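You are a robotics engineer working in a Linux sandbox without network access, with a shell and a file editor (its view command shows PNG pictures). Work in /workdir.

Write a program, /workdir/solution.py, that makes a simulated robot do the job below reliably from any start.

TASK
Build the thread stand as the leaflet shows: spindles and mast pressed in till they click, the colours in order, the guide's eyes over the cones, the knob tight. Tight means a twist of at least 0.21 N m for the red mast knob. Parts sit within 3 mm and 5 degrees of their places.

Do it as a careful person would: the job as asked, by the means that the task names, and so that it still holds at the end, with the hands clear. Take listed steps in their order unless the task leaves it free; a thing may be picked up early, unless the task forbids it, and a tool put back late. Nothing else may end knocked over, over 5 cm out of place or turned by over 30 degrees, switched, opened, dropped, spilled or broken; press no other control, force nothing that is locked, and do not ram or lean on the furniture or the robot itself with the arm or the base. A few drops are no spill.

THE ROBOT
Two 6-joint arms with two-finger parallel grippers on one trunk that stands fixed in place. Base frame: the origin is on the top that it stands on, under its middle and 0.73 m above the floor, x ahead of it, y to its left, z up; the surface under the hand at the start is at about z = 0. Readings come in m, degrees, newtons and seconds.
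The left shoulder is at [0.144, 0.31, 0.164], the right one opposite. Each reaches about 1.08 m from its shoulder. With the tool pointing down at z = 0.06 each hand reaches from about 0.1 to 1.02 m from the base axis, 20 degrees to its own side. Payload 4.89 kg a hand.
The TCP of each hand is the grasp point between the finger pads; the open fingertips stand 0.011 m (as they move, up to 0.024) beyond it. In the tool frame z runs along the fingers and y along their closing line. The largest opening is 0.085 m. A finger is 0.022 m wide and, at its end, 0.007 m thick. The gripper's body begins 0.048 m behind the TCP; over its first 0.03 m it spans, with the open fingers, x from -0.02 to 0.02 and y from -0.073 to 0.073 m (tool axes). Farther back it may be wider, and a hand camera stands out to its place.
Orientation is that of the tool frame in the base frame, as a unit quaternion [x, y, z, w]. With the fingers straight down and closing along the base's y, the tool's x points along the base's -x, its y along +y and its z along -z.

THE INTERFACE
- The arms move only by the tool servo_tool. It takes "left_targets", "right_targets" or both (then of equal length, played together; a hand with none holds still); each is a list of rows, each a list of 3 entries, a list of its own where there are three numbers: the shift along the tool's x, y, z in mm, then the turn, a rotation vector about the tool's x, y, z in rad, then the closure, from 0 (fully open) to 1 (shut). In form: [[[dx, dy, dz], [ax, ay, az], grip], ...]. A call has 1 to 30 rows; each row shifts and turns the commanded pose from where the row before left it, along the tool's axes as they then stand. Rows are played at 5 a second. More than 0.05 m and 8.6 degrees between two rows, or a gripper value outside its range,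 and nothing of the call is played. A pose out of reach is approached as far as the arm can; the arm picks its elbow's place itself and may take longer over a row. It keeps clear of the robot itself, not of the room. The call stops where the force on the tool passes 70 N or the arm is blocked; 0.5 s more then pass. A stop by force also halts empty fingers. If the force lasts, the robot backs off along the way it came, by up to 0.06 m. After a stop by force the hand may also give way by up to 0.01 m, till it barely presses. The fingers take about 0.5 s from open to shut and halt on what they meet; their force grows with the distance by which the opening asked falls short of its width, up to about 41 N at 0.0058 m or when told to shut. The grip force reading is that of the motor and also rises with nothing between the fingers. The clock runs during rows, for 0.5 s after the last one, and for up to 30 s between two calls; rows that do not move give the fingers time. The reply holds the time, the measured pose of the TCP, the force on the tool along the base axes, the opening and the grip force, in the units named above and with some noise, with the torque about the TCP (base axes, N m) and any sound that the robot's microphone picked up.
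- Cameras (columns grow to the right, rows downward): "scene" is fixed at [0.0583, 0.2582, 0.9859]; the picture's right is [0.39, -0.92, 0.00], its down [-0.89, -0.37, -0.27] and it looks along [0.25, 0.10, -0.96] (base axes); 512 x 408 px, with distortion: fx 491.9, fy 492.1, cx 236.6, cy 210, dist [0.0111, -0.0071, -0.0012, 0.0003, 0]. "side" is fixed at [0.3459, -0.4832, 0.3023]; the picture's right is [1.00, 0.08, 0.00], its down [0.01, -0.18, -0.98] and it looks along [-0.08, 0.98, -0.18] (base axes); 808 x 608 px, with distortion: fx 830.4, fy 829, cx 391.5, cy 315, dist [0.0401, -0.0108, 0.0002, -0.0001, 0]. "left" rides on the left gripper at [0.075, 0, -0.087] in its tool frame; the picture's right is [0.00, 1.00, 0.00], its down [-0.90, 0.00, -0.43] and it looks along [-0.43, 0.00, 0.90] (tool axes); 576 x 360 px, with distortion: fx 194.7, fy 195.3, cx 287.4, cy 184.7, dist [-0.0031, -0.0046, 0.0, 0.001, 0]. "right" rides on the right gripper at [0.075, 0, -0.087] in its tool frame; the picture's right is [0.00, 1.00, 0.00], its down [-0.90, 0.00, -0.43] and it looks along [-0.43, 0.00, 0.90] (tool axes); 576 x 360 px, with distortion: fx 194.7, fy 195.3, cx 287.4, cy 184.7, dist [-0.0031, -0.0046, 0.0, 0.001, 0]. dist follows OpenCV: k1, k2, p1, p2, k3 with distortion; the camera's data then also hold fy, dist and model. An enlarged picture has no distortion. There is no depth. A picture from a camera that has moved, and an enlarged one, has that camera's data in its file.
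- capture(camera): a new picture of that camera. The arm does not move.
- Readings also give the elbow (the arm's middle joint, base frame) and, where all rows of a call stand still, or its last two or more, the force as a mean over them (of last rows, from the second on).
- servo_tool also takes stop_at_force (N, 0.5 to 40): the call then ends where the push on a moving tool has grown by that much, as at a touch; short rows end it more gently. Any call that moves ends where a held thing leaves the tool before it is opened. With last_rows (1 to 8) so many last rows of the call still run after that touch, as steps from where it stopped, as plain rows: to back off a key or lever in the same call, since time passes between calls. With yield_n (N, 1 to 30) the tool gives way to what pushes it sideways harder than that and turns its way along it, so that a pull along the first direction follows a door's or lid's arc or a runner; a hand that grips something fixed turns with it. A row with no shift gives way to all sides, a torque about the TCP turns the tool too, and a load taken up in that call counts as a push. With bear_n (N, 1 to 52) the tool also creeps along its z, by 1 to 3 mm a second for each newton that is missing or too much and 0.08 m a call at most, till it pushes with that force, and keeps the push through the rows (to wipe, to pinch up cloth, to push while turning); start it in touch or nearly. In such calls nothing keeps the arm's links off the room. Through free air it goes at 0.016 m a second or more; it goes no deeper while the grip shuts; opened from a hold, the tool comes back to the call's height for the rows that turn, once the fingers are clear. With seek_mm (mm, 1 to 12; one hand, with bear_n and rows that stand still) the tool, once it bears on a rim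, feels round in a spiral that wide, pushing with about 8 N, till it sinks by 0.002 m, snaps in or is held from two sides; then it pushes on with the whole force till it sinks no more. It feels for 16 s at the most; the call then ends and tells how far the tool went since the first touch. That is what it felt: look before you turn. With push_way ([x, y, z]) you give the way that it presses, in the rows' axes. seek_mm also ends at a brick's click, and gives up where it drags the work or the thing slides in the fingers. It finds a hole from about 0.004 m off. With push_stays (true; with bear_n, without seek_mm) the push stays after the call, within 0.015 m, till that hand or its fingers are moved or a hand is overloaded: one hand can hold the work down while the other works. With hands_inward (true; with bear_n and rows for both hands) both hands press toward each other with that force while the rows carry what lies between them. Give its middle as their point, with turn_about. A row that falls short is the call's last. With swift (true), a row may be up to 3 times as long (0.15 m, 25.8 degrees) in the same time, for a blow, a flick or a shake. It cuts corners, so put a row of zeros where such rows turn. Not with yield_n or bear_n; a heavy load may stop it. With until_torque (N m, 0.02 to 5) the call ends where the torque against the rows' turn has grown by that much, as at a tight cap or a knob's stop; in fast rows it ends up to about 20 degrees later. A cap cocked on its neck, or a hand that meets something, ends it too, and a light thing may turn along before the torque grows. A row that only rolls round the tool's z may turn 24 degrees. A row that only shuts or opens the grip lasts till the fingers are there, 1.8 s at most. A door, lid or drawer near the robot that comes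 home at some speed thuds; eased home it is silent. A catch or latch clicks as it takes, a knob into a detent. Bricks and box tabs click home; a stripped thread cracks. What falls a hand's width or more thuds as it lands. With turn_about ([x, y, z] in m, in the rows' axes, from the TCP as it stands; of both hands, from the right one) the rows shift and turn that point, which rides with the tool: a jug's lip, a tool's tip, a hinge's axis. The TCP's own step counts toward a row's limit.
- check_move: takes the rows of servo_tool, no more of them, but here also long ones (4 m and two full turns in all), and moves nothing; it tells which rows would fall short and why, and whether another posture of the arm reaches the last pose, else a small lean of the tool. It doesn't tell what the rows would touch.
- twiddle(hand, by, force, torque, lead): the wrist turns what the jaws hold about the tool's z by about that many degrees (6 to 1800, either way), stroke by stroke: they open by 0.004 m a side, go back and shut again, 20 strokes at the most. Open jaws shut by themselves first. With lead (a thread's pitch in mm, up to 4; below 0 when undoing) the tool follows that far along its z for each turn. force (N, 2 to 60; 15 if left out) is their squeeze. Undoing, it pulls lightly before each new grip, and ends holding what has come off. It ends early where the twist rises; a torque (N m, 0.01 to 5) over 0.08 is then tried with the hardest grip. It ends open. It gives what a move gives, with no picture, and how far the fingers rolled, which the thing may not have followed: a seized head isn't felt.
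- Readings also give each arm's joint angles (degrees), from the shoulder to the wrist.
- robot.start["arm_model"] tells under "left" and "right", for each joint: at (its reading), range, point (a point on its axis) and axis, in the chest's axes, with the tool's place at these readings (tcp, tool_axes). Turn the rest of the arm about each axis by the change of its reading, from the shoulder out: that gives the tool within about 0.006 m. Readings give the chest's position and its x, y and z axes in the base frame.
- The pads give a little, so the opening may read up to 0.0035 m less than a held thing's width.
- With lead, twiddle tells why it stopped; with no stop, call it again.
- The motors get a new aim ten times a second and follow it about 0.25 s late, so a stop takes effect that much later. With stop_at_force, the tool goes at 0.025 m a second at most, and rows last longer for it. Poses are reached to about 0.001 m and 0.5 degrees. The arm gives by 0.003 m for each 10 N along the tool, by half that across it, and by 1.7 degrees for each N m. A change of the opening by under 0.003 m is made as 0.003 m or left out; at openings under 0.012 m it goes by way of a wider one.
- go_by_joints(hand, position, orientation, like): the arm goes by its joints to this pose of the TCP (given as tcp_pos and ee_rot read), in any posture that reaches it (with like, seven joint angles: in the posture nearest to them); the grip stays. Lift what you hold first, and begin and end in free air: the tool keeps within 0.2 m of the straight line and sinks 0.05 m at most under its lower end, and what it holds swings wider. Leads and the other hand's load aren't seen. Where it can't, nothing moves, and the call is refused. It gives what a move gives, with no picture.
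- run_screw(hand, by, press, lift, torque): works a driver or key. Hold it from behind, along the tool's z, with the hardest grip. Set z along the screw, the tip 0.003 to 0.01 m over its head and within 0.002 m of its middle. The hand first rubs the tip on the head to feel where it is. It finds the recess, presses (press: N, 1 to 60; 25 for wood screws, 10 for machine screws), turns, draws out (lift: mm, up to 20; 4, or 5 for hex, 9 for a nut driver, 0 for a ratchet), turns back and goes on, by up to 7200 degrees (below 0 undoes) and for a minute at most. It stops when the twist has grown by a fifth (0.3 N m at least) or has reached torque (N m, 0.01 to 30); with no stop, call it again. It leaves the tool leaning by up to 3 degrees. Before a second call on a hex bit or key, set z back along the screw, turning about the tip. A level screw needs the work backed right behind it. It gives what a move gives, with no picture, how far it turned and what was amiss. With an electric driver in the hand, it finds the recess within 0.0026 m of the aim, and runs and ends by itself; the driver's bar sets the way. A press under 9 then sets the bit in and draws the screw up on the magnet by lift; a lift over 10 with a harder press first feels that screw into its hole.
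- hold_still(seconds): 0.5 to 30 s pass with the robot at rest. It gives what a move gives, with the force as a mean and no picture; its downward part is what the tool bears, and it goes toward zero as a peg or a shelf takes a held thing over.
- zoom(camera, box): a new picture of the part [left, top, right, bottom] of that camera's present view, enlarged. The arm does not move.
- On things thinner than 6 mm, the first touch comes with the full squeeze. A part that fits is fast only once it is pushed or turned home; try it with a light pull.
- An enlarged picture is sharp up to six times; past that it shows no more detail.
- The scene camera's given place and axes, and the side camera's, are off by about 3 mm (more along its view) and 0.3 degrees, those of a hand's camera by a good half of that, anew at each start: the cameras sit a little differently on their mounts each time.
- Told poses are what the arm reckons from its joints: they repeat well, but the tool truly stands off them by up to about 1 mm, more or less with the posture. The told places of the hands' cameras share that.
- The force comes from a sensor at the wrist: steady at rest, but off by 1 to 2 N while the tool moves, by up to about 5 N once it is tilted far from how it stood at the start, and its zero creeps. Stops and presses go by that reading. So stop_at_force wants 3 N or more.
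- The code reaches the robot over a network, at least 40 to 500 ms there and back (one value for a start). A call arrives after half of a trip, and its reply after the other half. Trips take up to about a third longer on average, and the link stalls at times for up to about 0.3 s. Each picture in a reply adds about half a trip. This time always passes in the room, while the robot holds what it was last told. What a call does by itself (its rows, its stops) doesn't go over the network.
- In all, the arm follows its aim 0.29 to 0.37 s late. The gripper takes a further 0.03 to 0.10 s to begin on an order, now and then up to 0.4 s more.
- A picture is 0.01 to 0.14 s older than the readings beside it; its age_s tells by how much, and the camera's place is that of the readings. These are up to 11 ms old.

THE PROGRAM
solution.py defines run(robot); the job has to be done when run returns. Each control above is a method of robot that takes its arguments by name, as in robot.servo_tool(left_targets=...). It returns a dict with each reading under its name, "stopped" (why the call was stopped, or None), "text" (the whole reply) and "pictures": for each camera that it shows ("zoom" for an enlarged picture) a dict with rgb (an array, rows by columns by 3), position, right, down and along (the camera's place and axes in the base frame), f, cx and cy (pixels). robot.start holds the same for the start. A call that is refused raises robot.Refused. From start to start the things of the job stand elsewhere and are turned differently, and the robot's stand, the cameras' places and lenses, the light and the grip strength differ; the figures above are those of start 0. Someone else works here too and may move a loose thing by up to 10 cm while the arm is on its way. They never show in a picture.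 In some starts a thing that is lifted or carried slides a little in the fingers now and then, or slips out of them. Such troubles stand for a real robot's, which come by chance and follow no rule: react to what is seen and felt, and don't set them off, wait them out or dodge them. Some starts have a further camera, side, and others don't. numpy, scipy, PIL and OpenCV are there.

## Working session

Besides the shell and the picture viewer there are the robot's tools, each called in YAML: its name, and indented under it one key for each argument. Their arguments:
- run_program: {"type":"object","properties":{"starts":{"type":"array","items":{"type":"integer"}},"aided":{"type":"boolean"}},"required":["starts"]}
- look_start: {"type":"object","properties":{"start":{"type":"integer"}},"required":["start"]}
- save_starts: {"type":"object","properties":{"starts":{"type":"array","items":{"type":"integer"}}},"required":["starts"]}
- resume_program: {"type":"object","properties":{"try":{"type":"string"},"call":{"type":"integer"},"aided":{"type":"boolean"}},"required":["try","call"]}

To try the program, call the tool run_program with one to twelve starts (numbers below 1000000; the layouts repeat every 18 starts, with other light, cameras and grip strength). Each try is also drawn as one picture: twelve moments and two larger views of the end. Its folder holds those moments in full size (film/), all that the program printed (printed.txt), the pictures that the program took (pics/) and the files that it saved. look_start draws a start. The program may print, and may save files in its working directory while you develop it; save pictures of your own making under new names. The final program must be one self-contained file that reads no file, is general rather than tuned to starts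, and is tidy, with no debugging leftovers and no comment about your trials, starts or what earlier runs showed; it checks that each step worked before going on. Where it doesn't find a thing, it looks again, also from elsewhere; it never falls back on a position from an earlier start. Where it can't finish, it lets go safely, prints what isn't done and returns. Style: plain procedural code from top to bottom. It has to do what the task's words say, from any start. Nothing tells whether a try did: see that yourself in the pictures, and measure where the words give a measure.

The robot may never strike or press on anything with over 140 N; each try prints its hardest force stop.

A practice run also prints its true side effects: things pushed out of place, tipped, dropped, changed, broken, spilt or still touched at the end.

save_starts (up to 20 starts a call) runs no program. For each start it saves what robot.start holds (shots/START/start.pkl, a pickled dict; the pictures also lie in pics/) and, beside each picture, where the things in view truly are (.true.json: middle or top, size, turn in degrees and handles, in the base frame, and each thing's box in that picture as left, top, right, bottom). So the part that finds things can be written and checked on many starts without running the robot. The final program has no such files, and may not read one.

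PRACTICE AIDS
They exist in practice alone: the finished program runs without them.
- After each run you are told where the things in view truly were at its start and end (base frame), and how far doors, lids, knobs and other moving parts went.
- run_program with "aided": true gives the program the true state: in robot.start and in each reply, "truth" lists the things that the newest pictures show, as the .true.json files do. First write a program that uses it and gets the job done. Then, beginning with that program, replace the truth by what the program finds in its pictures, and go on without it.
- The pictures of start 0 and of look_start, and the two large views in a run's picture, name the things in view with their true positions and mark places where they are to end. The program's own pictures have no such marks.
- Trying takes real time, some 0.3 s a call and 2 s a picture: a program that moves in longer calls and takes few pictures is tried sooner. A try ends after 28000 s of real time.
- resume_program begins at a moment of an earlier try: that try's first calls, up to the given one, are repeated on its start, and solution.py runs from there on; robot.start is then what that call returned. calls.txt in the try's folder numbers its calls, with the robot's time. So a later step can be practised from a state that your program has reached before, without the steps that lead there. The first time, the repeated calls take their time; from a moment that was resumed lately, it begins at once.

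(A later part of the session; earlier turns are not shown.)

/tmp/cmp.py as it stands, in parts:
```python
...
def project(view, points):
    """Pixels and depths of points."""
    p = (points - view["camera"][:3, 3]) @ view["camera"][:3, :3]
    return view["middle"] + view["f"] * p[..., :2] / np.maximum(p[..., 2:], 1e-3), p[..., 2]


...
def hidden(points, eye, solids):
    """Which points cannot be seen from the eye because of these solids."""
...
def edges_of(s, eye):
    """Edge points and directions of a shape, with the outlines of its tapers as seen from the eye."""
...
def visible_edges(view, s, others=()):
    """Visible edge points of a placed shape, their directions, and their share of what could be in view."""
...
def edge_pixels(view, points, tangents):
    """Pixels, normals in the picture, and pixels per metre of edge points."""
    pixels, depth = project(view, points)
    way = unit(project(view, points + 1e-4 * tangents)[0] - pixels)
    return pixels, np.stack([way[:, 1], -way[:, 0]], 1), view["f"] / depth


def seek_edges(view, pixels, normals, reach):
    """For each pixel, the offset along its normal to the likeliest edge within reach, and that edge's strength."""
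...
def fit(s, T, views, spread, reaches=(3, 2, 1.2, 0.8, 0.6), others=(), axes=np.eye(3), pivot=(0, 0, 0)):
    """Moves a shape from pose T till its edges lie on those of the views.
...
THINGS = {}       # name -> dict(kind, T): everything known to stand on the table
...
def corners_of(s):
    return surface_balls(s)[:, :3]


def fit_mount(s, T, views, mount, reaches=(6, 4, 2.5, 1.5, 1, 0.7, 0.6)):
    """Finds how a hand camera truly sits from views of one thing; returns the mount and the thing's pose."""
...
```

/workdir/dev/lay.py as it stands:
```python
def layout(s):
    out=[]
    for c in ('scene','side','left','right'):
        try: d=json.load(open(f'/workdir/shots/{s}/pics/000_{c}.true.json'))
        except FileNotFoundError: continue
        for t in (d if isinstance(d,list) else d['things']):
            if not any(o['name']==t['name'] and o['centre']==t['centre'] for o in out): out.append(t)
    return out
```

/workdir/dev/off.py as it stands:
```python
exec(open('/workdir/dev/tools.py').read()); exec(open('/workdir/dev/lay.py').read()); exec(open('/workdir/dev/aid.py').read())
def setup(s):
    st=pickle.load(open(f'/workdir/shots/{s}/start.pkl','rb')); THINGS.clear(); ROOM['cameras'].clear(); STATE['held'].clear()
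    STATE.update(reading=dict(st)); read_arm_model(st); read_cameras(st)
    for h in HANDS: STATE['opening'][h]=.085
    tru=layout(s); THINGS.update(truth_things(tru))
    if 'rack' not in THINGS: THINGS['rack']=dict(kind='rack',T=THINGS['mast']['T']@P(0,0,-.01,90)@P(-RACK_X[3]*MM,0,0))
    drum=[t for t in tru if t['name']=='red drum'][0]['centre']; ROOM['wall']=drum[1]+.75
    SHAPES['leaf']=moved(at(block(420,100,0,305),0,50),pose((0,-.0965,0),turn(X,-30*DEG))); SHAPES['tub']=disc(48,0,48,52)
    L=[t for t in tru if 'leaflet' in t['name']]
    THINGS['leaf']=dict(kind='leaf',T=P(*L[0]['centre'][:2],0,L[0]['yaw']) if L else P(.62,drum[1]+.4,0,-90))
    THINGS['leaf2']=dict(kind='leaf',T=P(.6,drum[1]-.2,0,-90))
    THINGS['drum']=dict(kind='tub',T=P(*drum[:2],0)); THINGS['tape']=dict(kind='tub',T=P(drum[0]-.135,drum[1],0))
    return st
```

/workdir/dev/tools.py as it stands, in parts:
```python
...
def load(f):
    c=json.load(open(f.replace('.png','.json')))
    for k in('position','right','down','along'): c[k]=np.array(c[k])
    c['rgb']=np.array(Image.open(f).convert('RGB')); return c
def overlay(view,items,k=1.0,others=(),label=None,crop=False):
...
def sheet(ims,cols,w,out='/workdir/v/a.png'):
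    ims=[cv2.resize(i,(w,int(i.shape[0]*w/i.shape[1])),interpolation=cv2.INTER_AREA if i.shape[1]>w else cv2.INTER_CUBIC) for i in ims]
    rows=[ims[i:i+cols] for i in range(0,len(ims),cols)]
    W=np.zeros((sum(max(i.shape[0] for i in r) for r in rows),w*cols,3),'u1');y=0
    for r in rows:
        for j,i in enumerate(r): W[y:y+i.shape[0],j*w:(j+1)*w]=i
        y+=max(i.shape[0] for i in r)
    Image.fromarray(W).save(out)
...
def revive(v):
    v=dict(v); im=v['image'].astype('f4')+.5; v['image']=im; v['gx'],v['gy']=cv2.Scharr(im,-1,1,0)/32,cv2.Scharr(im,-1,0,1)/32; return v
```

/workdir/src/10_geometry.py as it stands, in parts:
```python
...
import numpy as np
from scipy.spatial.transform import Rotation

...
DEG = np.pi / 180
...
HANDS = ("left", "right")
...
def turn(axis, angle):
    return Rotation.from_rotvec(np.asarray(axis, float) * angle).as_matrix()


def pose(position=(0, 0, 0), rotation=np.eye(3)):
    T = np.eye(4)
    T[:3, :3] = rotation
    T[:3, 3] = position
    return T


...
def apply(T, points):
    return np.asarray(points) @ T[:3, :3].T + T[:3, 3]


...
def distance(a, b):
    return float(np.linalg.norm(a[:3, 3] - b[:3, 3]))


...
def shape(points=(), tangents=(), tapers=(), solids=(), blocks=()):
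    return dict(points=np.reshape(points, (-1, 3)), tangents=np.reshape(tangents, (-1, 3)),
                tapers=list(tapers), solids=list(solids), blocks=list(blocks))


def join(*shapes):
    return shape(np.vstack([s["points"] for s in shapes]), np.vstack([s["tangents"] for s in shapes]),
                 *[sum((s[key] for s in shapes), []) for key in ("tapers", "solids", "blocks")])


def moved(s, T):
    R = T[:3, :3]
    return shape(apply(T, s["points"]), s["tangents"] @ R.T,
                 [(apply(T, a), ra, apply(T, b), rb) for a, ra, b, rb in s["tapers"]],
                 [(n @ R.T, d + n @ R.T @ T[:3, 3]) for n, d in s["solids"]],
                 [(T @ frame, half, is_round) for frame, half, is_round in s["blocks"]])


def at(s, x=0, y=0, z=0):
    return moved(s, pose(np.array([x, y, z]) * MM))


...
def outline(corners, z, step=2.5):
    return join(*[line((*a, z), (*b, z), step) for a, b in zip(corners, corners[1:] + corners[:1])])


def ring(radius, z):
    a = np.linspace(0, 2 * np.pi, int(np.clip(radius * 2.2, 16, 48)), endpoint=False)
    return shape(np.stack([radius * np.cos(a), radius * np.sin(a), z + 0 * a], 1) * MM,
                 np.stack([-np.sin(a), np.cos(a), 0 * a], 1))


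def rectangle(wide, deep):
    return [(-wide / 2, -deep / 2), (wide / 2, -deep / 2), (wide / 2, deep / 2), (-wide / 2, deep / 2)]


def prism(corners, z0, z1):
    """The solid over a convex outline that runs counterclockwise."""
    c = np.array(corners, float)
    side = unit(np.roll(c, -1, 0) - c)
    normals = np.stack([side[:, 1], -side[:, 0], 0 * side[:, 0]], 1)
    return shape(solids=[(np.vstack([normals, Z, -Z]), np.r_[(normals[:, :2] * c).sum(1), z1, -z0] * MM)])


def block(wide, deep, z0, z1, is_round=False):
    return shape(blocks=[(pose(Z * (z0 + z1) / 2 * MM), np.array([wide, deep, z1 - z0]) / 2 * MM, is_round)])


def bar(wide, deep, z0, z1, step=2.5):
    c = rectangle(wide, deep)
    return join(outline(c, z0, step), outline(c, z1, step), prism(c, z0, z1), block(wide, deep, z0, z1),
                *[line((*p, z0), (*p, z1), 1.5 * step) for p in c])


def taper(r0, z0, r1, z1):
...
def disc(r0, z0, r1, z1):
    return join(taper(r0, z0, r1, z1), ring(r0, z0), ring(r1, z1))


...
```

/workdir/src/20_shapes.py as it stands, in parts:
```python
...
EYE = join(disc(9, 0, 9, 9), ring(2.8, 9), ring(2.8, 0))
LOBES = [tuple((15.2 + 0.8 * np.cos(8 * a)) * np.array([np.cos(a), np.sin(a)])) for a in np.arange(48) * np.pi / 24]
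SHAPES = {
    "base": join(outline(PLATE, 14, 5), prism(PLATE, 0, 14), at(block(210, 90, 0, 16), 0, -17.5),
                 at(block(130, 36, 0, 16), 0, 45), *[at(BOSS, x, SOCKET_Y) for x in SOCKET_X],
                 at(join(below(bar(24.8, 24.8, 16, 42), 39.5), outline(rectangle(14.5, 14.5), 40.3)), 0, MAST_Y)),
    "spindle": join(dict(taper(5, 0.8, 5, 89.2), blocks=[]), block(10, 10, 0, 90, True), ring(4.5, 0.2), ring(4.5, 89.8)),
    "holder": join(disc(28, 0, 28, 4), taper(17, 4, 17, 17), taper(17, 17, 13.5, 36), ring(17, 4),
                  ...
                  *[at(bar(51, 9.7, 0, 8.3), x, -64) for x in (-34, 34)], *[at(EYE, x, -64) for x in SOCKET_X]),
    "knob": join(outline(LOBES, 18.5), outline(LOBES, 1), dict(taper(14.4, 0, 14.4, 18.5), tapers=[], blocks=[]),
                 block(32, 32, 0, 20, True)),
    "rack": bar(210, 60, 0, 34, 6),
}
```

run_program:
  starts: [27,28,47,48,31,32,33,34,35]
  aided: true

```text
start 27: the program ran to its end; ended at 37 s after 16 calls; force stops 0; side effects: none; picture: runs/013_start27/film.png
truly, at the start (base frame, m): thread stand base middle [0.278, 0.223, 0.021], turned -91.0 degrees; black cone holder middle [0.114, 0.078, 0.018], turned 11.0 degrees; pink thread cone middle [0.465, -0.066, 0.054], turned 50.0 degrees; black cone holder middle [0.109, 0.201, 0.018], turned 153.0 degrees; cream thread cone middle [0.274, -0.009, 0.054], turned 155.0 degrees; black cone holder middle [0.396, 0.063, 0.018], turned -157.0 degrees; teal thread cone middle [0.213, -0.094, 0.054], turned 169.0 degrees; white thread guide middle [0.402, 0.21, 0.009], turned 90.0 degrees; steel spindle middle [0.237, 0.393, 0.055], turned -71.0 degrees; steel spindle middle [0.284, 0.41, 0.055], turned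 -71.0 degrees; steel spindle middle [0.332, 0.426, 0.055], turned -71.0 degrees; square mast middle [0.382, 0.444, 0.124], turned -71.0 degrees; red mast knob middle [0.083, 0.283, 0.01], turned 112.0 degrees; thread stand leaflet middle [0.579, 0.2, 0.133], turned -90.0 degrees; spindle block middle [0.308, 0.418, 0.017], turned -71.0 degrees; red drum middle [0.375, -0.2, 0.026], turned -90.0 degrees
truly, at the end (base frame, m): thread stand base middle [0.278, 0.223, 0.021], turned -91.0 degrees; black cone holder middle [0.114, 0.078, 0.018], turned 11.0 degrees; pink thread cone middle [0.465, -0.066, 0.054], turned 50.0 degrees; black cone holder middle [0.109, 0.201, 0.018], turned 153.0 degrees; cream thread cone middle [0.274, -0.009, 0.054], turned 155.0 degrees; black cone holder middle [0.396, 0.063, 0.018], turned -157.0 degrees; teal thread cone middle [0.213, -0.094, 0.054], turned 169.0 degrees; white thread guide middle [0.402, 0.21, 0.009], turned 90.0 degrees; steel spindle middle [0.237, 0.393, 0.055], turned -71.0 degrees; steel spindle middle [0.284, 0.41, 0.055], turned -71.0 degrees; steel spindle middle [0.332, 0.426, 0.055], turned -71.0 degrees; square mast middle [0.382, 0.444, 0.124], turned -71.0 degrees; red mast knob middle [0.083, 0.283, 0.01], turned 112.0 degrees; thread stand leaflet middle [0.579, 0.2, 0.133], turned -90.0 degrees; spindle block middle [0.308, 0.418, 0.017], turned -71.0 degrees; red drum middle [0.375, -0.2, 0.026], turned -90.0 degrees

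start 28: the program ran to its end; ended at 42 s after 16 calls; force stops 0; side effects: none; picture: runs/013_start28/film.png
truly, at the start (base frame, m): thread stand base middle [0.262, 0.25, 0.021], turned -63.0 degrees; black cone holder middle [0.169, 0.061, 0.018], turned 77.0 degrees; pink thread cone middle [0.544, -0.006, 0.054], turned -157.0 degrees; black cone holder middle [0.42, 0.169, 0.018], turned 124.0 degrees; cream thread cone middle [0.185, -0.031, 0.054], turned 48.0 degrees; black cone holder middle [0.42, -0.004, 0.018], turned -82.0 degrees; teal thread cone middle [0.335, -0.042, 0.054], turned -57.0 degrees; white thread guide middle [0.443, 0.328, 0.009], turned -100.0 degrees; steel spindle middle [0.276, 0.473, 0.055], turned -92.0 degrees; steel spindle middle [0.326, 0.471, 0.055], turned -92.0 degrees; steel spindle middle [0.376, 0.469, 0.055], turned -92.0 degrees; square mast middle [0.429, 0.467, 0.124], turned -92.0 degrees; red mast knob middle [0.208, 0.444, 0.01], turned -42.0 degrees; spindle block middle [0.351, 0.47, 0.017], turned -92.0 degrees; red drum middle [0.425, -0.15, 0.026], turned -90.0 degrees; thread stand leaflet middle [0.615, 0.319, 0.133], turned -90.0 degrees
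truly, at the end (base frame, m): thread stand base middle [0.262, 0.25, 0.021], turned -63.0 degrees; black cone holder middle [0.169, 0.061, 0.018], turned 77.0 degrees; pink thread cone middle [0.544, -0.006, 0.054], turned -157.0 degrees; black cone holder middle [0.42, 0.169, 0.018], turned 124.0 degrees; cream thread cone middle [0.185, -0.031, 0.054], turned 48.0 degrees; black cone holder middle [0.42, -0.004, 0.018], turned -82.0 degrees; teal thread cone middle [0.335, -0.042, 0.054], turned -57.0 degrees; white thread guide middle [0.443, 0.328, 0.009], turned -100.0 degrees; steel spindle middle [0.276, 0.473, 0.055], turned -92.0 degrees; steel spindle middle [0.326, 0.471, 0.055], turned -92.0 degrees; steel spindle middle [0.376, 0.469, 0.055], turned -92.0 degrees; square mast middle [0.429, 0.467, 0.124], turned -92.0 degrees; red mast knob middle [0.208, 0.444, 0.01], turned -42.0 degrees; spindle block middle [0.351, 0.47, 0.017], turned -92.0 degrees; thread stand leaflet middle [0.615, 0.319, 0.133], turned -90.0 degrees; red drum middle [0.425, -0.15, 0.026], turned -90.0 degrees

start 47: the program ran to its end; ended at 39 s after 16 calls; force stops 0; side effects: none; picture: runs/013_start47/film.png
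truly, at the start (base frame, m): thread stand base middle [0.311, 0.257, 0.021], turned -95.0 degrees; black cone holder middle [0.149, 0.26, 0.018], turned -108.0 degrees; pink thread cone middle [0.482, -0.018, 0.054], turned -138.0 degrees; black cone holder middle [0.126, 0.152, 0.018], turned 175.0 degrees; cream thread cone middle [0.188, 0.076, 0.054], turned 81.0 degrees; black cone holder middle [0.451, 0.084, 0.018], turned -105.0 degrees; teal thread cone middle [0.325, 0.047, 0.054], turned 128.0 degrees; white thread guide middle [0.458, 0.268, 0.009], turned -87.0 degrees; steel spindle middle [0.291, 0.46, 0.055], turned -100.0 degrees; steel spindle middle [0.34, 0.451, 0.055], turned -100.0 degrees; steel spindle middle [0.39, 0.442, 0.055], turned -100.0 degrees; square mast middle [0.442, 0.432, 0.124], turned -100.0 degrees; red mast knob middle [0.457, 0.543, 0.01], turned -69.0 degrees; spindle block middle [0.365, 0.446, 0.017], turned -100.0 degrees; red drum middle [0.425, -0.15, 0.026], turned -90.0 degrees; blue tape roll middle [0.29, -0.15, 0.024], turned -90.0 degrees
truly, at the end (base frame, m): thread stand base middle [0.311, 0.257, 0.021], turned -95.0 degrees; black cone holder middle [0.149, 0.26, 0.018], turned -108.0 degrees; pink thread cone middle [0.482, -0.018, 0.054], turned -138.0 degrees; black cone holder middle [0.126, 0.152, 0.018], turned 175.0 degrees; cream thread cone middle [0.188, 0.076, 0.054], turned 81.0 degrees; black cone holder middle [0.451, 0.084, 0.018], turned -105.0 degrees; teal thread cone middle [0.325, 0.047, 0.054], turned 128.0 degrees; white thread guide middle [0.458, 0.268, 0.009], turned -87.0 degrees; steel spindle middle [0.291, 0.46, 0.055], turned -100.0 degrees; steel spindle middle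 [0.34, 0.451, 0.055], turned -100.0 degrees; steel spindle middle [0.39, 0.442, 0.055], turned -100.0 degrees; square mast middle [0.442, 0.432, 0.124], turned -100.0 degrees; red mast knob middle [0.457, 0.543, 0.01], turned -69.0 degrees; spindle block middle [0.365, 0.446, 0.017], turned -100.0 degrees; red drum middle [0.425, -0.15, 0.026], turned -90.0 degrees; blue tape roll middle [0.29, -0.15, 0.024], turned -90.0 degrees

start 48: the program ran to its end; ended at 36 s after 16 calls; force stops 0; side effects: none; picture: runs/013_start48/film.png
truly, at the start (base frame, m): thread stand base middle [0.301, 0.255, 0.021], turned -89.0 degrees; black cone holder middle [0.178, 0.261, 0.018], turned -1.0 degrees; pink thread cone middle [0.432, -0.027, 0.054], turned -40.0 degrees; black cone holder middle [0.457, 0.108, 0.018], turned 59.0 degrees; cream thread cone middle [0.327, -0.003, 0.054], turned -59.0 degrees; black cone holder middle [0.173, 0.03, 0.018], turned -102.0 degrees; teal thread cone middle [0.149, 0.142, 0.054], turned 52.0 degrees; white thread guide middle [0.441, 0.254, 0.009], turned -94.0 degrees; steel spindle middle [0.203, 0.443, 0.055], turned -101.0 degrees; steel spindle middle [0.252, 0.434, 0.055], turned -101.0 degrees; steel spindle middle [0.301, 0.425, 0.055], turned -101.0 degrees; square mast middle [0.354, 0.415, 0.124], turned -101.0 degrees; red mast knob middle [0.419, 0.438, 0.01], turned -90.0 degrees; spindle block middle [0.277, 0.429, 0.017], turned -101.0 degrees; thread stand leaflet middle [0.612, 0.238, 0.133], turned -90.0 degrees; red drum middle [0.425, -0.15, 0.026], turned -90.0 degrees
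truly, at the end (base frame, m): thread stand base middle [0.301, 0.255, 0.021], turned -89.0 degrees; black cone holder middle [0.178, 0.261, 0.018], turned -1.0 degrees; pink thread cone middle [0.432, -0.027, 0.054], turned -40.0 degrees; black cone holder middle [0.457, 0.108, 0.018], turned 59.0 degrees; cream thread cone middle [0.327, -0.003, 0.054], turned -59.0 degrees; black cone holder middle [0.173, 0.03, 0.018], turned -102.0 degrees; teal thread cone middle [0.149, 0.142, 0.054], turned 52.0 degrees; white thread guide middle [0.441, 0.254, 0.009], turned -94.0 degrees; steel spindle middle [0.203, 0.443, 0.055], turned -101.0 degrees; steel spindle middle [0.252, 0.434, 0.055], turned -101.0 degrees; steel spindle middle [0.301, 0.425, 0.055], turned -101.0 degrees; square mast middle [0.354, 0.415, 0.124], turned -101.0 degrees; red mast knob middle [0.419, 0.438, 0.01], turned -90.0 degrees; spindle block middle [0.277, 0.429, 0.017], turned -101.0 degrees; red drum middle [0.425, -0.15, 0.026], turned -90.0 degrees; blue tape roll middle [0.29, -0.15, 0.024], turned -90.0 degrees

start 31: the program ran to its end; ended at 37 s after 16 calls; force stops 0; side effects: none; picture: runs/013_start31/film.png
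truly, at the start (base frame, m): thread stand base middle [0.21, 0.263, 0.021], turned -11.0 degrees; black cone holder middle [0.347, -0.017, 0.018], turned -8.0 degrees; pink thread cone middle [0.512, -0.03, 0.054], turned -98.0 degrees; black cone holder middle [0.293, 0.08, 0.018], turned -58.0 degrees; cream thread cone middle [0.161, 0.019, 0.054], turned 34.0 degrees; black cone holder middle [0.395, 0.095, 0.018], turned -98.0 degrees; teal thread cone middle [0.106, 0.124, 0.054], turned 10.0 degrees; white thread guide middle [0.432, 0.278, 0.009], turned -75.0 degrees; steel spindle middle [0.201, 0.498, 0.055], turned -105.0 degrees; steel spindle middle [0.249, 0.485, 0.055], turned -105.0 degrees; steel spindle middle [0.297, 0.472, 0.055], turned -105.0 degrees; square mast middle [0.348, 0.459, 0.124], turned -105.0 degrees; red mast knob middle [0.47, 0.459, 0.01], turned 92.0 degrees; red drum middle [0.425, -0.15, 0.026], turned -90.0 degrees; blue tape roll middle [0.29, -0.15, 0.024], turned -90.0 degrees; spindle block middle [0.273, 0.478, 0.017], turned -105.0 degrees
truly, at the end (base frame, m): thread stand base middle [0.21, 0.263, 0.021], turned -11.0 degrees; black cone holder middle [0.347, -0.017, 0.018], turned -8.0 degrees; pink thread cone middle [0.512, -0.03, 0.054], turned -98.0 degrees; black cone holder middle [0.293, 0.08, 0.018], turned -58.0 degrees; cream thread cone middle [0.161, 0.019, 0.054], turned 34.0 degrees; black cone holder middle [0.395, 0.095, 0.018], turned -98.0 degrees; teal thread cone middle [0.106, 0.124, 0.054], turned 10.0 degrees; white thread guide middle [0.432, 0.278, 0.009], turned -75.0 degrees; steel spindle middle [0.201, 0.498, 0.055], turned -105.0 degrees; steel spindle middle [0.249, 0.485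, 0.055], turned -105.0 degrees; steel spindle middle [0.297, 0.472, 0.055], turned -105.0 degrees; square mast middle [0.348, 0.459, 0.124], turned -105.0 degrees; red mast knob middle [0.47, 0.459, 0.01], turned 92.0 degrees; spindle block middle [0.273, 0.478, 0.017], turned -105.0 degrees; red drum middle [0.425, -0.15, 0.026], turned -90.0 degrees; thread stand leaflet middle [0.622, 0.264, 0.133], turned -91.0 degrees

start 32: the program ran to its end; ended at 43 s after 16 calls; force stops 0; side effects: none; picture: runs/013_start32/film.png
truly, at the start (base frame, m): thread stand base middle [0.28, 0.44, 0.021], turned -3.0 degrees; black cone holder middle [0.22, 0.224, 0.018], turned -101.0 degrees; pink thread cone middle [0.291, 0.098, 0.054], turned -124.0 degrees; black cone holder middle [0.311, 0.295, 0.018], turned -99.0 degrees; cream thread cone middle [0.131, 0.196, 0.054], turned 45.0 degrees; black cone holder middle [0.471, 0.152, 0.018], turned 3.0 degrees; teal thread cone middle [0.466, 0.248, 0.054], turned -90.0 degrees; white thread guide middle [0.463, 0.41, 0.009], turned -93.0 degrees; steel spindle middle [0.246, 0.563, 0.055], turned -91.0 degrees; steel spindle middle [0.296, 0.563, 0.055], turned -91.0 degrees; steel spindle middle [0.346, 0.562, 0.055], turned -91.0 degrees; square mast middle [0.399, 0.561, 0.124], turned -91.0 degrees; red mast knob middle [0.46, 0.67, 0.01], turned 116.0 degrees; red drum middle [0.425, 0.0, 0.026], turned -90.0 degrees; spindle block middle [0.321, 0.562, 0.017], turned -91.0 degrees; blue tape roll middle [0.29, 0.0, 0.024], turned -90.0 degrees
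truly, at the end (base frame, m): thread stand base middle [0.28, 0.44, 0.021], turned -3.0 degrees; black cone holder middle [0.22, 0.224, 0.018], turned -101.0 degrees; pink thread cone middle [0.291, 0.098, 0.054], turned -124.0 degrees; black cone holder middle [0.311, 0.295, 0.018], turned -99.0 degrees; cream thread cone middle [0.131, 0.196, 0.054], turned 45.0 degrees; black cone holder middle [0.471, 0.152, 0.018], turned 3.0 degrees; teal thread cone middle [0.466, 0.248, 0.054], turned -90.0 degrees; white thread guide middle [0.463, 0.41, 0.009], turned -93.0 degrees; steel spindle middle [0.246, 0.563, 0.055], turned -91.0 degrees; steel spindle middle [0.296, 0.563, 0.055], turned -91.0 degrees; steel spindle middle [0.346, 0.562, 0.055], turned -91.0 degrees; square mast middle [0.399, 0.561, 0.124], turned -91.0 degrees; red mast knob middle [0.46, 0.67, 0.01], turned 116.0 degrees; red drum middle [0.425, 0.0, 0.026], turned -90.0 degrees; spindle block middle [0.321, 0.562, 0.017], turned -91.0 degrees; blue tape roll middle [0.29, 0.0, 0.024], turned -90.0 degrees

start 33: the program ran to its end; ended at 41 s after 16 calls; force stops 0; side effects: none; picture: runs/013_start33/film.png
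truly, at the start (base frame, m): thread stand base middle [0.137, 0.199, 0.021], turned 148.0 degrees; black cone holder middle [0.209, -0.009, 0.018], turned 61.0 degrees; pink thread cone middle [0.426, -0.021, 0.054], turned -147.0 degrees; black cone holder middle [0.306, 0.172, 0.018], turned 88.0 degrees; cream thread cone middle [0.113, -0.006, 0.054], turned -56.0 degrees; black cone holder middle [0.322, 0.047, 0.018], turned 39.0 degrees; teal thread cone middle [0.255, -0.105, 0.054], turned -106.0 degrees; white thread guide middle [0.402, 0.245, 0.009], turned -95.0 degrees; steel spindle middle [0.265, 0.383, 0.055], turned -88.0 degrees; steel spindle middle [0.315, 0.385, 0.055], turned -88.0 degrees; steel spindle middle [0.365, 0.387, 0.055], turned -88.0 degrees; square mast middle [0.417, 0.389, 0.124], turned -88.0 degrees; red mast knob middle [0.182, 0.413, 0.01], turned -100.0 degrees; thread stand leaflet middle [0.579, 0.2, 0.133], turned -90.0 degrees; spindle block middle [0.34, 0.386, 0.017], turned -88.0 degrees; red drum middle [0.375, -0.2, 0.026], turned -90.0 degrees
truly, at the end (base frame, m): thread stand base middle [0.137, 0.199, 0.021], turned 148.0 degrees; black cone holder middle [0.209, -0.009, 0.018], turned 61.0 degrees; pink thread cone middle [0.426, -0.021, 0.054], turned -147.0 degrees; black cone holder middle [0.306, 0.172, 0.018], turned 88.0 degrees; cream thread cone middle [0.113, -0.006, 0.054], turned -56.0 degrees; black cone holder middle [0.322, 0.047, 0.018], turned 39.0 degrees; teal thread cone middle [0.255, -0.105, 0.054], turned -106.0 degrees; white thread guide middle [0.402, 0.245, 0.009], turned -95.0 degrees; steel spindle middle [0.265, 0.383, 0.055], turned -88.0 degrees; steel spindle middle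 [0.315, 0.385, 0.055], turned -88.0 degrees; steel spindle middle [0.365, 0.387, 0.055], turned -88.0 degrees; square mast middle [0.417, 0.389, 0.124], turned -88.0 degrees; red mast knob middle [0.182, 0.413, 0.01], turned -100.0 degrees; spindle block middle [0.34, 0.386, 0.017], turned -88.0 degrees; thread stand leaflet middle [0.579, 0.2, 0.133], turned -90.0 degrees; red drum middle [0.375, -0.2, 0.026], turned -90.0 degrees

start 34: the program ran to its end; ended at 39 s after 16 calls; force stops 0; side effects: none; picture: runs/013_start34/film.png
truly, at the start (base frame, m): thread stand base middle [0.235, 0.209, 0.021], turned -89.0 degrees; black cone holder middle [0.097, 0.065, 0.018], turned -55.0 degrees; pink thread cone middle [0.398, -0.034, 0.054], turned -163.0 degrees; black cone holder middle [0.269, 0.003, 0.018], turned -114.0 degrees; cream thread cone middle [0.112, -0.095, 0.054], turned -61.0 degrees; black cone holder middle [0.399, 0.07, 0.018], turned 104.0 degrees; teal thread cone middle [0.047, 0.172, 0.054], turned 36.0 degrees; white thread guide middle [0.377, 0.212, 0.009], turned -92.0 degrees; steel spindle middle [0.218, 0.375, 0.055], turned -93.0 degrees; steel spindle middle [0.268, 0.372, 0.055], turned -93.0 degrees; steel spindle middle [0.318, 0.369, 0.055], turned -93.0 degrees; square mast middle [0.371, 0.367, 0.124], turned -93.0 degrees; red mast knob middle [0.034, 0.257, 0.01], turned -140.0 degrees; spindle block middle [0.293, 0.371, 0.017], turned -93.0 degrees; thread stand leaflet middle [0.579, 0.2, 0.133], turned -90.0 degrees; red drum middle [0.375, -0.2, 0.026], turned -90.0 degrees
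truly, at the end (base frame, m): thread stand base middle [0.235, 0.209, 0.021], turned -89.0 degrees; black cone holder middle [0.097, 0.065, 0.018], turned -55.0 degrees; pink thread cone middle [0.398, -0.034, 0.054], turned -163.0 degrees; black cone holder middle [0.269, 0.003, 0.018], turned -114.0 degrees; cream thread cone middle [0.112, -0.095, 0.054], turned -61.0 degrees; black cone holder middle [0.399, 0.07, 0.018], turned 104.0 degrees; teal thread cone middle [0.047, 0.172, 0.054], turned 36.0 degrees; white thread guide middle [0.377, 0.212, 0.009], turned -92.0 degrees; steel spindle middle [0.218, 0.375, 0.055], turned -93.0 degrees; steel spindle middle [0.268, 0.372, 0.055], turned -93.0 degrees; steel spindle middle [0.318, 0.369, 0.055], turned -93.0 degrees; square mast middle [0.371, 0.367, 0.124], turned -93.0 degrees; red mast knob middle [0.034, 0.257, 0.01], turned -140.0 degrees; spindle block middle [0.293, 0.371, 0.017], turned -93.0 degrees; thread stand leaflet middle [0.579, 0.2, 0.133], turned -90.0 degrees; red drum middle [0.375, -0.2, 0.026], turned -90.0 degrees

start 35: the program ran to its end; ended at 39 s after 16 calls; force stops 0; side effects: none; picture: runs/013_start35/film.png
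truly, at the start (base frame, m): thread stand base middle [0.31, 0.219, 0.021], turned -90.0 degrees; black cone holder middle [0.065, 0.195, 0.018], turned -176.0 degrees; pink thread cone middle [0.526, -0.038, 0.054], turned -154.0 degrees; black cone holder middle [0.181, 0.167, 0.018], turned -13.0 degrees; cream thread cone middle [0.261, 0.03, 0.054], turned -79.0 degrees; black cone holder middle [0.457, 0.069, 0.018], turned 153.0 degrees; teal thread cone middle [0.369, -0.02, 0.054], turned 14.0 degrees; white thread guide middle [0.456, 0.24, 0.009], turned -77.0 degrees; steel spindle middle [0.237, 0.484, 0.055], turned -99.0 degrees; steel spindle middle [0.286, 0.477, 0.055], turned -99.0 degrees; steel spindle middle [0.336, 0.469, 0.055], turned -99.0 degrees; square mast middle [0.388, 0.461, 0.124], turned -99.0 degrees; red mast knob middle [0.155, 0.315, 0.01], turned 169.0 degrees; spindle block middle [0.311, 0.473, 0.017], turned -99.0 degrees; thread stand leaflet middle [0.631, 0.311, 0.133], turned -90.0 degrees; red drum middle [0.425, -0.15, 0.026], turned -90.0 degrees
truly, at the end (base frame, m): thread stand base middle [0.31, 0.219, 0.021], turned -90.0 degrees; black cone holder middle [0.065, 0.195, 0.018], turned -176.0 degrees; pink thread cone middle [0.526, -0.038, 0.054], turned -154.0 degrees; black cone holder middle [0.181, 0.167, 0.018], turned -13.0 degrees; cream thread cone middle [0.261, 0.03, 0.054], turned -79.0 degrees; black cone holder middle [0.457, 0.069, 0.018], turned 153.0 degrees; teal thread cone middle [0.369, -0.02, 0.054], turned 14.0 degrees; white thread guide middle [0.456, 0.24, 0.009], turned -77.0 degrees; steel spindle middle [0.237, 0.484, 0.055], turned -99.0 degrees; steel spindle middle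 [0.286, 0.477, 0.055], turned -99.0 degrees; steel spindle middle [0.336, 0.469, 0.055], turned -99.0 degrees; square mast middle [0.388, 0.461, 0.124], turned -99.0 degrees; red mast knob middle [0.155, 0.315, 0.01], turned 169.0 degrees; spindle block middle [0.311, 0.473, 0.017], turned -99.0 degrees; red drum middle [0.425, -0.15, 0.026], turned -90.0 degrees; blue tape roll middle [0.29, -0.15, 0.024], turned -90.0 degrees
```

```bash
cd /workdir && python3 - <<'E'
s=open('src/20_shapes.py').read()
s=s.replace("(15.2 + 0.8 * np.cos(8 * a))","(15 + 0.85 * np.cos(8 * a))")
s=s.replace('''join(outline(LOBES, 18.5), outline(LOBES, 1), dict(taper(14.4, 0, 14.4, 18.5), tapers=[], blocks=[]),''','''join(outline(LOBES, 19.5), outline(LOBES, 5), dict(taper(14.2, 5, 14.2, 19.5), tapers=[], blocks=[]),''')
s=s.replace('''    "rack": bar(210, 60, 0, 34, 6),
''','''    "rack": bar(210, 60, 0, 34, 6),
    "drum": join(disc(43, 0, 43, 52), ring(39, 52)),
    "roll": join(disc(48, 0, 48, 48), ring(38, 48)),
    "leaflet": join(moved(join(outline(rectangle(420, 305), 0, 10), prism(rectangle(420, 305), -2, 0),
                               block(420, 305, -40, 0)), pose((0, 0.0763, 0.132), turn(X, 60 * DEG))),
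                    at(block(420, 90, 0, 180), 0, 148)),
''')
open('src/20_shapes.py','w').write(s)
E
cat > src/65_search.py <<'E'


# ---------------------------------------------------------------- searching for shapes
# Views are laid onto level planes. Edges that truly lie in a plane fall on one another there, whatever the view.

def blind_spots(view):
    """Where in a view the robot hides the room."""
    columns, rows = np.meshgrid(*[np.arange(1.5, n, 4) for n in view["size"]])
    rays = np.stack([columns - view["middle"][0], rows - view["middle"][1], 0 * rows + view["f"]], -1) / view["f"]
    covered = hidden(apply(view["camera"], 0.2 * rays.reshape(-1, 3)), view["camera"][:3, 3], view["hiders"])
    covered = cv2.resize(covered.reshape(rows.shape).astype(np.uint8), tuple(view["size"].tolist()))
    return cv2.dilate(covered | view["mask"], np.ones((7, 7), np.uint8))


def make_chart(views, low=(-0.14, -0.5), high=(0.82, 0.85), cell=0.0025):
    size = [cv2.getOptimalDFTSize(int((b - a) / cell)) for a, b in zip(low, high)]
    spots = np.stack(np.meshgrid(*[a + cell * np.arange(n) for a, n in zip(low, size)], [0], indexing="ij"), -1)[:, :, 0]
    sources = []
    for view in views:
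        blur = max(0.3, 0.35 * cell * view["f"] / view["camera"][2, 3])
        image = cv2.GaussianBlur(100 * np.log(view["image"].clip(0) + 15), (0, 0), blur)
        sources.append((view, image, 1 - blind_spots(view).astype(np.float32)))
    return dict(views=views, sources=sources, spots=spots.astype(np.float32), cell=cell, layers={})


def edge_layer(chart, height):
    """The edges in one plane as complex numbers whose angle is twice that of the edge's normal."""
    total, weights = 0, 0.25
    for view, image, is_open in chart["sources"]:
        pixels, depth = project(view, chart["spots"] + Z * height)
        pixels, eye = pixels.astype(np.float32), view["camera"][:3, 3]
        flat = cv2.remap(image, pixels, None, cv2.INTER_LINEAR, borderMode=cv2.BORDER_REPLICATE)
        slope = (cv2.Scharr(flat, -1, 0, 1) + 1j * cv2.Scharr(flat, -1, 1, 0)) / 32
        edges = (slope * slope).sum(2)
        edges /= np.maximum(np.abs(edges), 1.3 * cv2.GaussianBlur(np.abs(edges), (0, 0), 1.5)) + 25
        far = np.linalg.norm(chart["spots"] + Z * height - eye, axis=2)
        detail = view["f"] * chart["cell"] * np.sqrt(max(eye[2] - height, 0) * far) / np.maximum(depth, 0.02) ** 1.5 / np.sqrt(far)
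        weight = cv2.remap(is_open, pixels, None, cv2.INTER_NEAREST) * (depth > 0.03) * np.minimum(detail, 1.2) ** 2
        total, weights = total + weight * edges, weights + weight
    return (total / weights).astype(np.complex64)


def search(chart, s, yaws=(0,), count=6):
    """The likeliest places of a shape that stands on the table, as (score, pose), best first."""
    points, tangents = edges_of(s, 50 * Z)
    level = (np.abs(tangents[:, 2]) < 0.3) & ~hidden(points, 50 * Z, s["solids"])
    points, tangents = points[level], tangents[level]
    heights, size = np.round(points[:, 2] / 0.004).astype(int), chart["spots"].shape[:2]
    for height in set(heights) - set(chart["layers"]):
        layer = edge_layer(chart, height * 0.004)
        parts = np.dstack([layer.real, layer.imag])
        parts = cv2.GaussianBlur(parts, (0, 0), 0.6) - cv2.GaussianBlur(parts, (0, 0), 5)
        chart["layers"][height] = fft2(parts[..., 0] + 1j * parts[..., 1])
    best, best_yaw = np.full(size, -1.0), np.zeros(size)
    for yaw in yaws:
        R, product = turn(Z, yaw * DEG), 0
        cells, ways = np.round(points @ R.T / chart["cell"]).astype(int), tangents @ R.T
        for height in set(heights):
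            stamp, here = np.zeros(size, np.complex64), heights == height
            np.add.at(stamp, (cells[here, 0] % size[0], cells[here, 1] % size[1]), -(ways[here, 0] + 1j * ways[here, 1]) ** 2)
            product = product + chart["layers"][height] * fft2(stamp).conj()
        score = ifft2(product).real / len(points)
        best, best_yaw = np.maximum(best, score), np.where(score > best, yaw, best_yaw)
    found = []
    for _ in range(count):
        cell = np.unravel_index(best.argmax(), size)
        found.append((best[cell], pose(chart["spots"][cell], turn(Z, best_yaw[cell] * DEG))))
        best[np.linalg.norm(chart["spots"] - chart["spots"][cell], axis=2) < 0.02] = -1
    return found
E
sed -i 's/^from scipy.spatial.transform import Rotation/from scipy.fft import fft2, ifft2\nfrom scipy.spatial.transform import Rotation/' src/10_geometry.py
cat >> dev/off.py <<'E'
DATA={s%18:f for f in glob.glob('/workdir/runs/01[23]_start*/log.pkl') for s in [int(f.split('start')[1].split('/')[0])]}
def survey(l,names=HANDS):
    return [revive(v) for v in pickle.load(open(DATA[l],'rb')) if v['name'] in names]
E
sed -i "s/SHAPES\['leaf'\]=.*; SHAPES\['tub'\].*//; s/kind='leaf',T=P(\*L\[0\]\['centre'\]\[:2\],0,L\[0\]\['yaw'\]) if L else P(.62,drum\[1\]+.4,0,-90))/kind='leaflet',T=(P(*L[0]['centre'][:2],0,L[0]['yaw']) if L else P(.62,drum[1]+.4,0,-90))@P(0,-.0965,0))/; s/kind='leaf',T=P(.6,drum\[1\]-.2,0,-90)/kind='leaflet',T=P(.5,drum[1]-.2,0,-90)/; s/THINGS\['drum'\]=dict(kind='tub'/THINGS['drum']=dict(kind='drum'/; s/THINGS\['tape'\]=dict(kind='tub'/THINGS['tape']=dict(kind='roll'/" dev/off.py
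cat > dev/d1.py <<'E'
exec(open('/workdir/dev/off.py').read())
YA=dict(base=range(0,360,5),rack=range(0,180,4),guide=range(0,360,6),leaflet=range(-100,-79,2))
for l in map(int,sys.argv[1:]):
    setup(l); t0=time.time(); ch=make_chart(survey(l)); out=[]
    for k in ('base','rack','guide','holder','cone','knob','drum','roll','leaflet'):
        f=search(ch,SHAPES[k],YA.get(k,(0,)),6); tru=[t['T'] for t in THINGS.values() if t['kind']==k]
        out.append(k[:4]+' '+' '.join(f"{sc*100:.0f}{'*' if min(distance(T,U) for U in tru)<(.008 if k!='leaflet' else .06) else ''}" for sc,T in f[:len(tru)+2]))
    print(l,' | '.join(out),f'{time.time()-t0:.0f}s',flush=True)
E
python3 dev/d1.py 0 1 2 3 4 5 6 7 8 > /tmp/a.txt & python3 dev/d1.py 9 10 11 12 13 14 15 16 17 >/tmp/b.txt; wait; cat /tmp/a.txt /tmp/b.txt
```

```text
0 base 25* 12 10 | rack 21* 18 15 | guid 22* 13 12 | hold 45* 43* 32* 20 15 | cone 37* 36* 34* 17 16 | knob 31 30 30* | drum 21 15* 13 | roll 32* 12 12 | leaf 31* 30* 30* 30* 5s
1 base 26* 11 11 | rack 15 15 15 | guid 21* 13 13 | hold 40* 28* 22* 19 15 | cone 30* 29* 28* 15 14 | knob 34 30* 26 | drum 25 13* 13 | roll 33* 14 10 | leaf 23* 22* 21* 21* 5s
2 base 26* 13 11 | rack 22* 17 16 | guid 24* 15 11 | hold 41* 34* 28* 20 17 | cone 32* 30* 24* 14 14 | knob 32 32* 22 | drum 22 17 14 | roll 24* 16 11 | leaf 19* 19 18* 18* 5s
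3 base 31* 13 13 | rack 22* 16 15 | guid 26* 16 13 | hold 46* 44* 38* 19 18 | cone 36* 35* 31* 18 17 | knob 31 27* 27 | drum 23 17 14 | roll 33* 15 13 | leaf 24* 22* 22* 21* 5s
4 base 32* 13 12 | rack 23* 17 16 | guid 27* 19 12 | hold 36* 34* 30* 16 16 | cone 32* 31* 26* 12 12 | knob 33 27 25* | drum 21 17 12 | roll 31* 16 10 | leaf 38* 37* 36* 36* 5s
5 base 19* 12 12 | rack 17 16 15 | guid 24* 14 12 | hold 41* 35* 31* 17 17 | cone 33* 33* 30* 18 13 | knob 34 30* 27 | drum 20 16 14 | roll 32* 16 11 | leaf 33* 33* 32* 31* 5s
6 base 27* 14 12 | rack 26* 18 18 | guid 22* 15 11 | hold 37* 36* 36* 20 18 | cone 26* 25* 25* 13 12 | knob 41* 29 24 | drum 24 13 13* | roll 31* 11 10 | leaf 30* 29* 29* 28* 5s
7 base 23* 14 12 | rack 16 16 15 | guid 21* 15 12 | hold 39* 38* 33* 17 16 | cone 33* 29* 27* 20 16 | knob 37 33* 22 | drum 26 12 12 | roll 31* 12 11 | leaf 22* 21* 21* 20* 4s
8 base 19* 15 12 | rack 15 14 14 | guid 17* 14 12 | hold 44* 33* 27* 18 16 | cone 32* 30* 23* 17 17 | knob 31* 29 27 | drum 21 16 13 | roll 27* 13 13 | leaf 20* 20 20 20 5s
9 base 25* 12 12 | rack 21* 18 17 | guid 21* 14 11 | hold 36* 33* 18* 16 14 | cone 28* 26* 23* 15 14 | knob 27 26 24* | drum 19 14 13 | roll 21* 14 12 | leaf 35* 33* 32* 32* 6s
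10 base 29* 12 12 | rack 21* 15 14 | guid 30* 20 15 | hold 42* 38* 36* 22 15 | cone 34* 34* 29* 13 13 | knob 41* 30 29 | drum 24 16 13 | roll 32* 15 9 | leaf 32* 30* 29* 29* 5s
11 base 24* 16 12 | rack 19* 16 16 | guid 18* 13 12 | hold 37* 27* 25* 17 16 | cone 31* 30* 29* 17 16 | knob 33* 32 23 | drum 23 13 12 | roll 31* 16 13 | leaf 19* 19* 19 19 5s
12 base 29* 13 12 | rack 23* 20 18 | guid 23* 15 12 | hold 41* 29* 29* 20 19 | cone 32* 32* 28* 15 15 | knob 35* 34 24 | drum 21 13 12 | roll 28* 13 12 | leaf 23* 22* 22* 21* 5s
13 base 18* 13 11 | rack 19 18 18 | guid 16* 12 11 | hold 31* 28* 27* 18 17 | cone 34* 28* 27* 14 13 | knob 32* 32 22 | drum 22 15 14 | roll 26* 16 10 | leaf 21* 20* 20* 19* 5s
14 base 24* 13 11 | rack 16* 16 14 | guid 16* 12 11 | hold 36* 35* 35* 23 18 | cone 33* 29* 25* 17 16 | knob 38* 32 29 | drum 18 18 15 | roll 27* 14 14 | leaf 31* 29* 29* 28* 5s
15 base 20* 12 12 | rack 18 17 16* | guid 23* 15 12 | hold 36* 34* 29* 18 17 | cone 31* 31* 30* 16 14 | knob 35* 32 29 | drum 21 11* 11 | roll 31* 15 10 | leaf 24* 23* 22* 22 5s
16 base 23* 11 11 | rack 19* 17 16 | guid 16* 11 11 | hold 32* 29* 22* 19 16 | cone 33* 28* 26* 15 15 | knob 31 22* 21 | drum 24 12* 11 | roll 27* 14 9 | leaf 26* 25* 25* 24* 4s
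17 base 33* 14 14 | rack 22* 20 17 | guid 23* 18 12 | hold 45* 38* 32* 20 19 | cone 33* 32* 30* 21 18 | knob 36 29* 25 | drum 23 14 13 | roll 28* 16 12 | leaf 21 20* 20 20* 4s
```

```bash
cd /workdir && cat > dev/d2.py <<'E'
exec(open('/workdir/dev/off.py').read())
ims=[]
for l,n in ((1,'rack'),(7,'rack'),(13,'rack'),(3,'drum'),(2,'leaf')):
    setup(l); V=survey(l); t=THINGS[n]; s=SHAPES[t['kind']]
    V=sorted(V,key=lambda v:-visible_edges(v,moved(s,t['T']))[2]/np.linalg.norm(v['camera'][:3,3]-t['T'][:3,3]))[:4]
    for v in V:
        im=overlay(v,[(s,t['T'])],3.0); p=project(v,corners_of(moved(s,t['T'])))[0]*3; c=(p.min(0)+p.max(0))/2; r=int(min((p.max(0)-p.min(0)).max()/2+30,700))
        ims.append(cv2.getRectSubPix(im,(2*r,int(1.3*r)),tuple(c.tolist())))
sheet(ims,4,400)
E
python3 dev/d2.py
```

```text
(no output)
```

View /workdir/v/a.png

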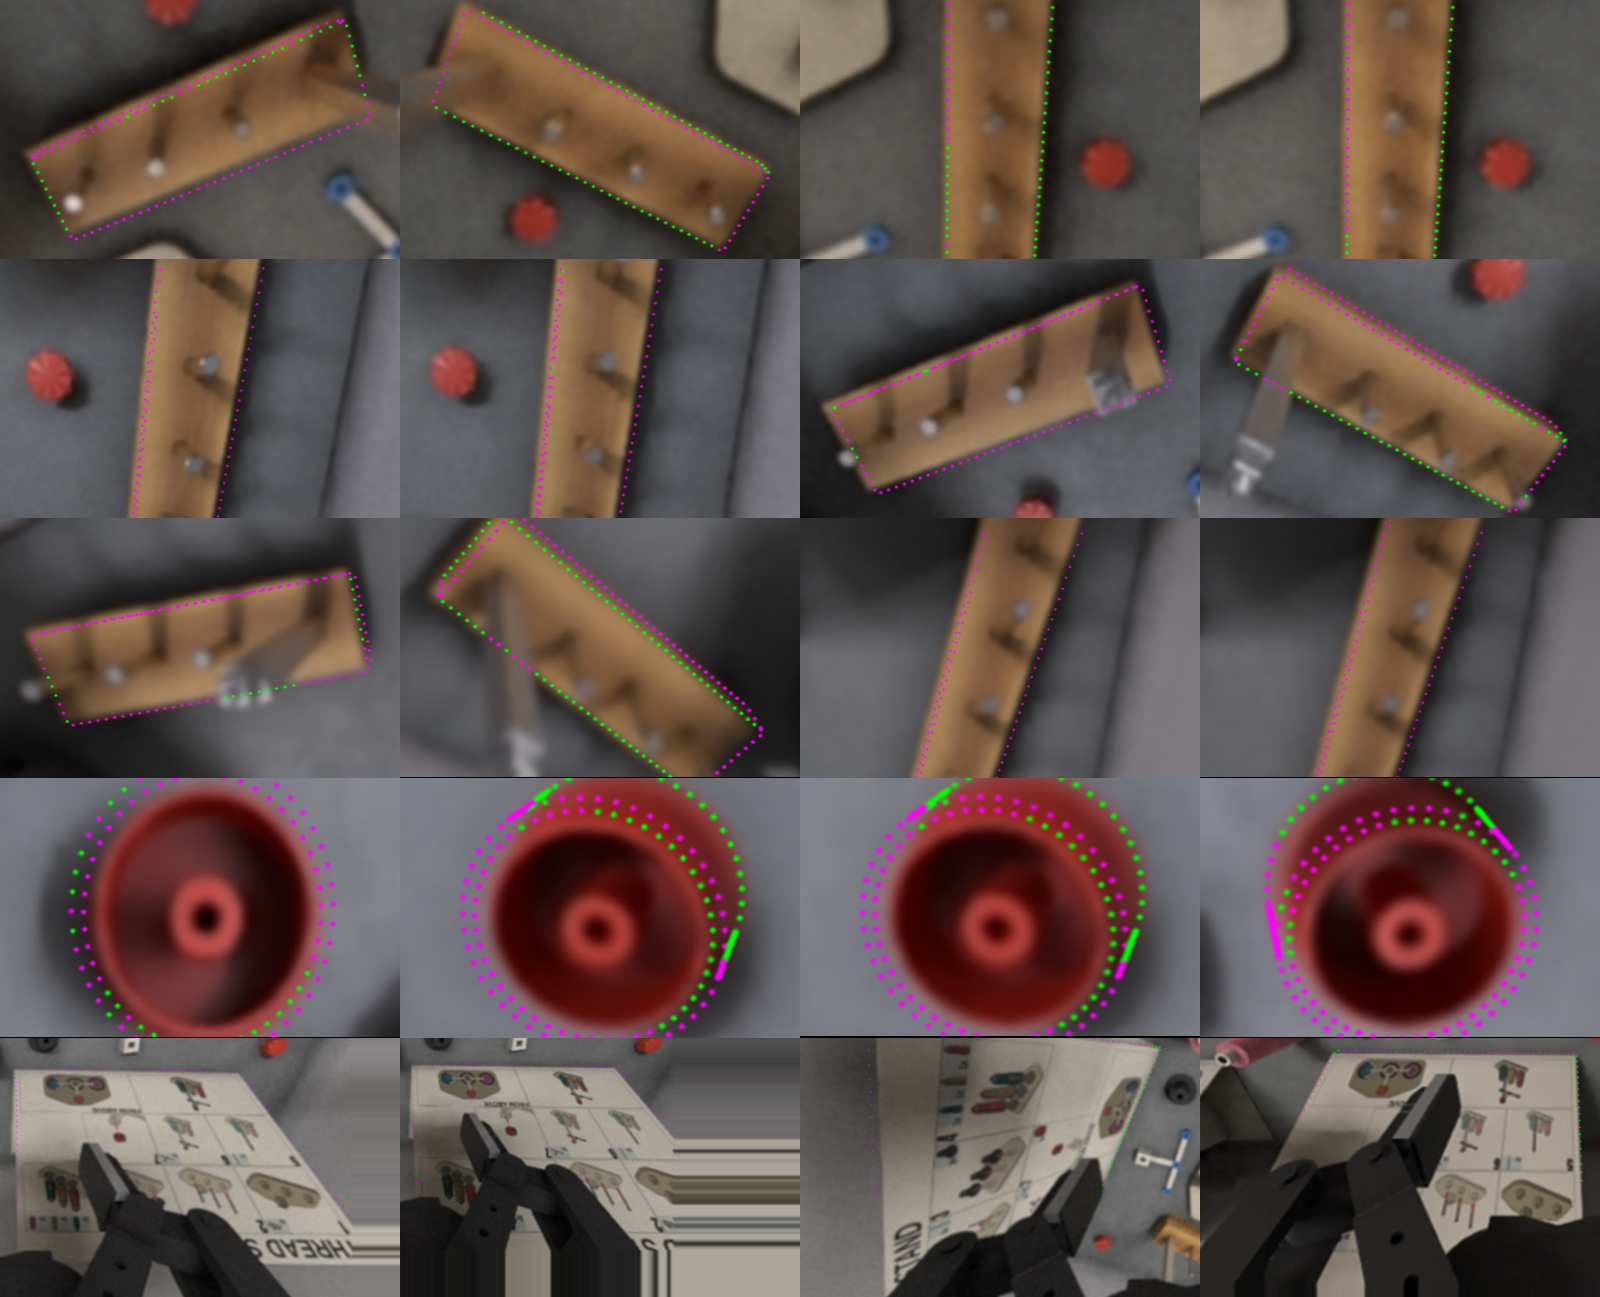

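```bash
cd /workdir && cat > dev/d3.py <<'E'
exec(open('/workdir/dev/off.py').read())
S=[]
for l in (0,1,2,3,7,13,15,17):
    setup(l); V=survey(l)
    for h in HANDS:
        vs=[v for v in V if v['name']==h]; m,T=fit_mount(SHAPES['base'],THINGS['base']['T'],vs,np.eye(4))
    S.append((V,{k:dict(t) for k,t in THINGS.items()}))
def sc(s,n):
    r=[]
    for V,th in S:
        T=fit(s,th[n]['T'],V,(5,5,.01,.01,.01,2),(3,2)); 
        tot=[]
        for v in V:
            p,t,sh=visible_edges(v,moved(s,T))
            if len(p)>8:
                u,nn,scl=edge_pixels(v,p,t); off,pw=seek_edges(v,u,nn,2); tot+=list(np.clip((pw-1.2)/3,0,1)*np.exp(-(off/.6)**2))
        r.append(np.mean(tot))
    return round(np.mean(r),3)
for z in (22,26,30,34):
    print(z,[(w,d,sc(join(outline(rectangle(w,d),z,6)),'rack')) for w,d in ((210,60),(206,56),(214,64))])
print([(r,sc(ring(r,52),'drum')) for r in (33,34,35,36,37,38,39)])
print([(r,sc(ring(r,48),'tape')) for r in (36,37,38,39,47,48,49)])
E
python3 dev/d3.py | sed 's/np.float64//g'
```

```text
22 [(210, 60, (0.295)), (206, 56, (0.317)), (214, 64, (0.416))]
26 [(210, 60, (0.317)), (206, 56, (0.289)), (214, 64, (0.433))]
30 [(210, 60, (0.436)), (206, 56, (0.364)), (214, 64, (0.367))]
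34 [(210, 60, (0.673)), (206, 56, (0.312)), (214, 64, (0.309))]
[(33, (0.745)), (34, (0.463)), (35, (0.462)), (36, (0.407)), (37, (0.328)), (38, (0.273)), (39, (0.242))]
[(36, (0.47)), (37, (0.773)), (38, (0.514)), (39, (0.494)), (47, (0.407)), (48, (0.806)), (49, (0.55))]
```

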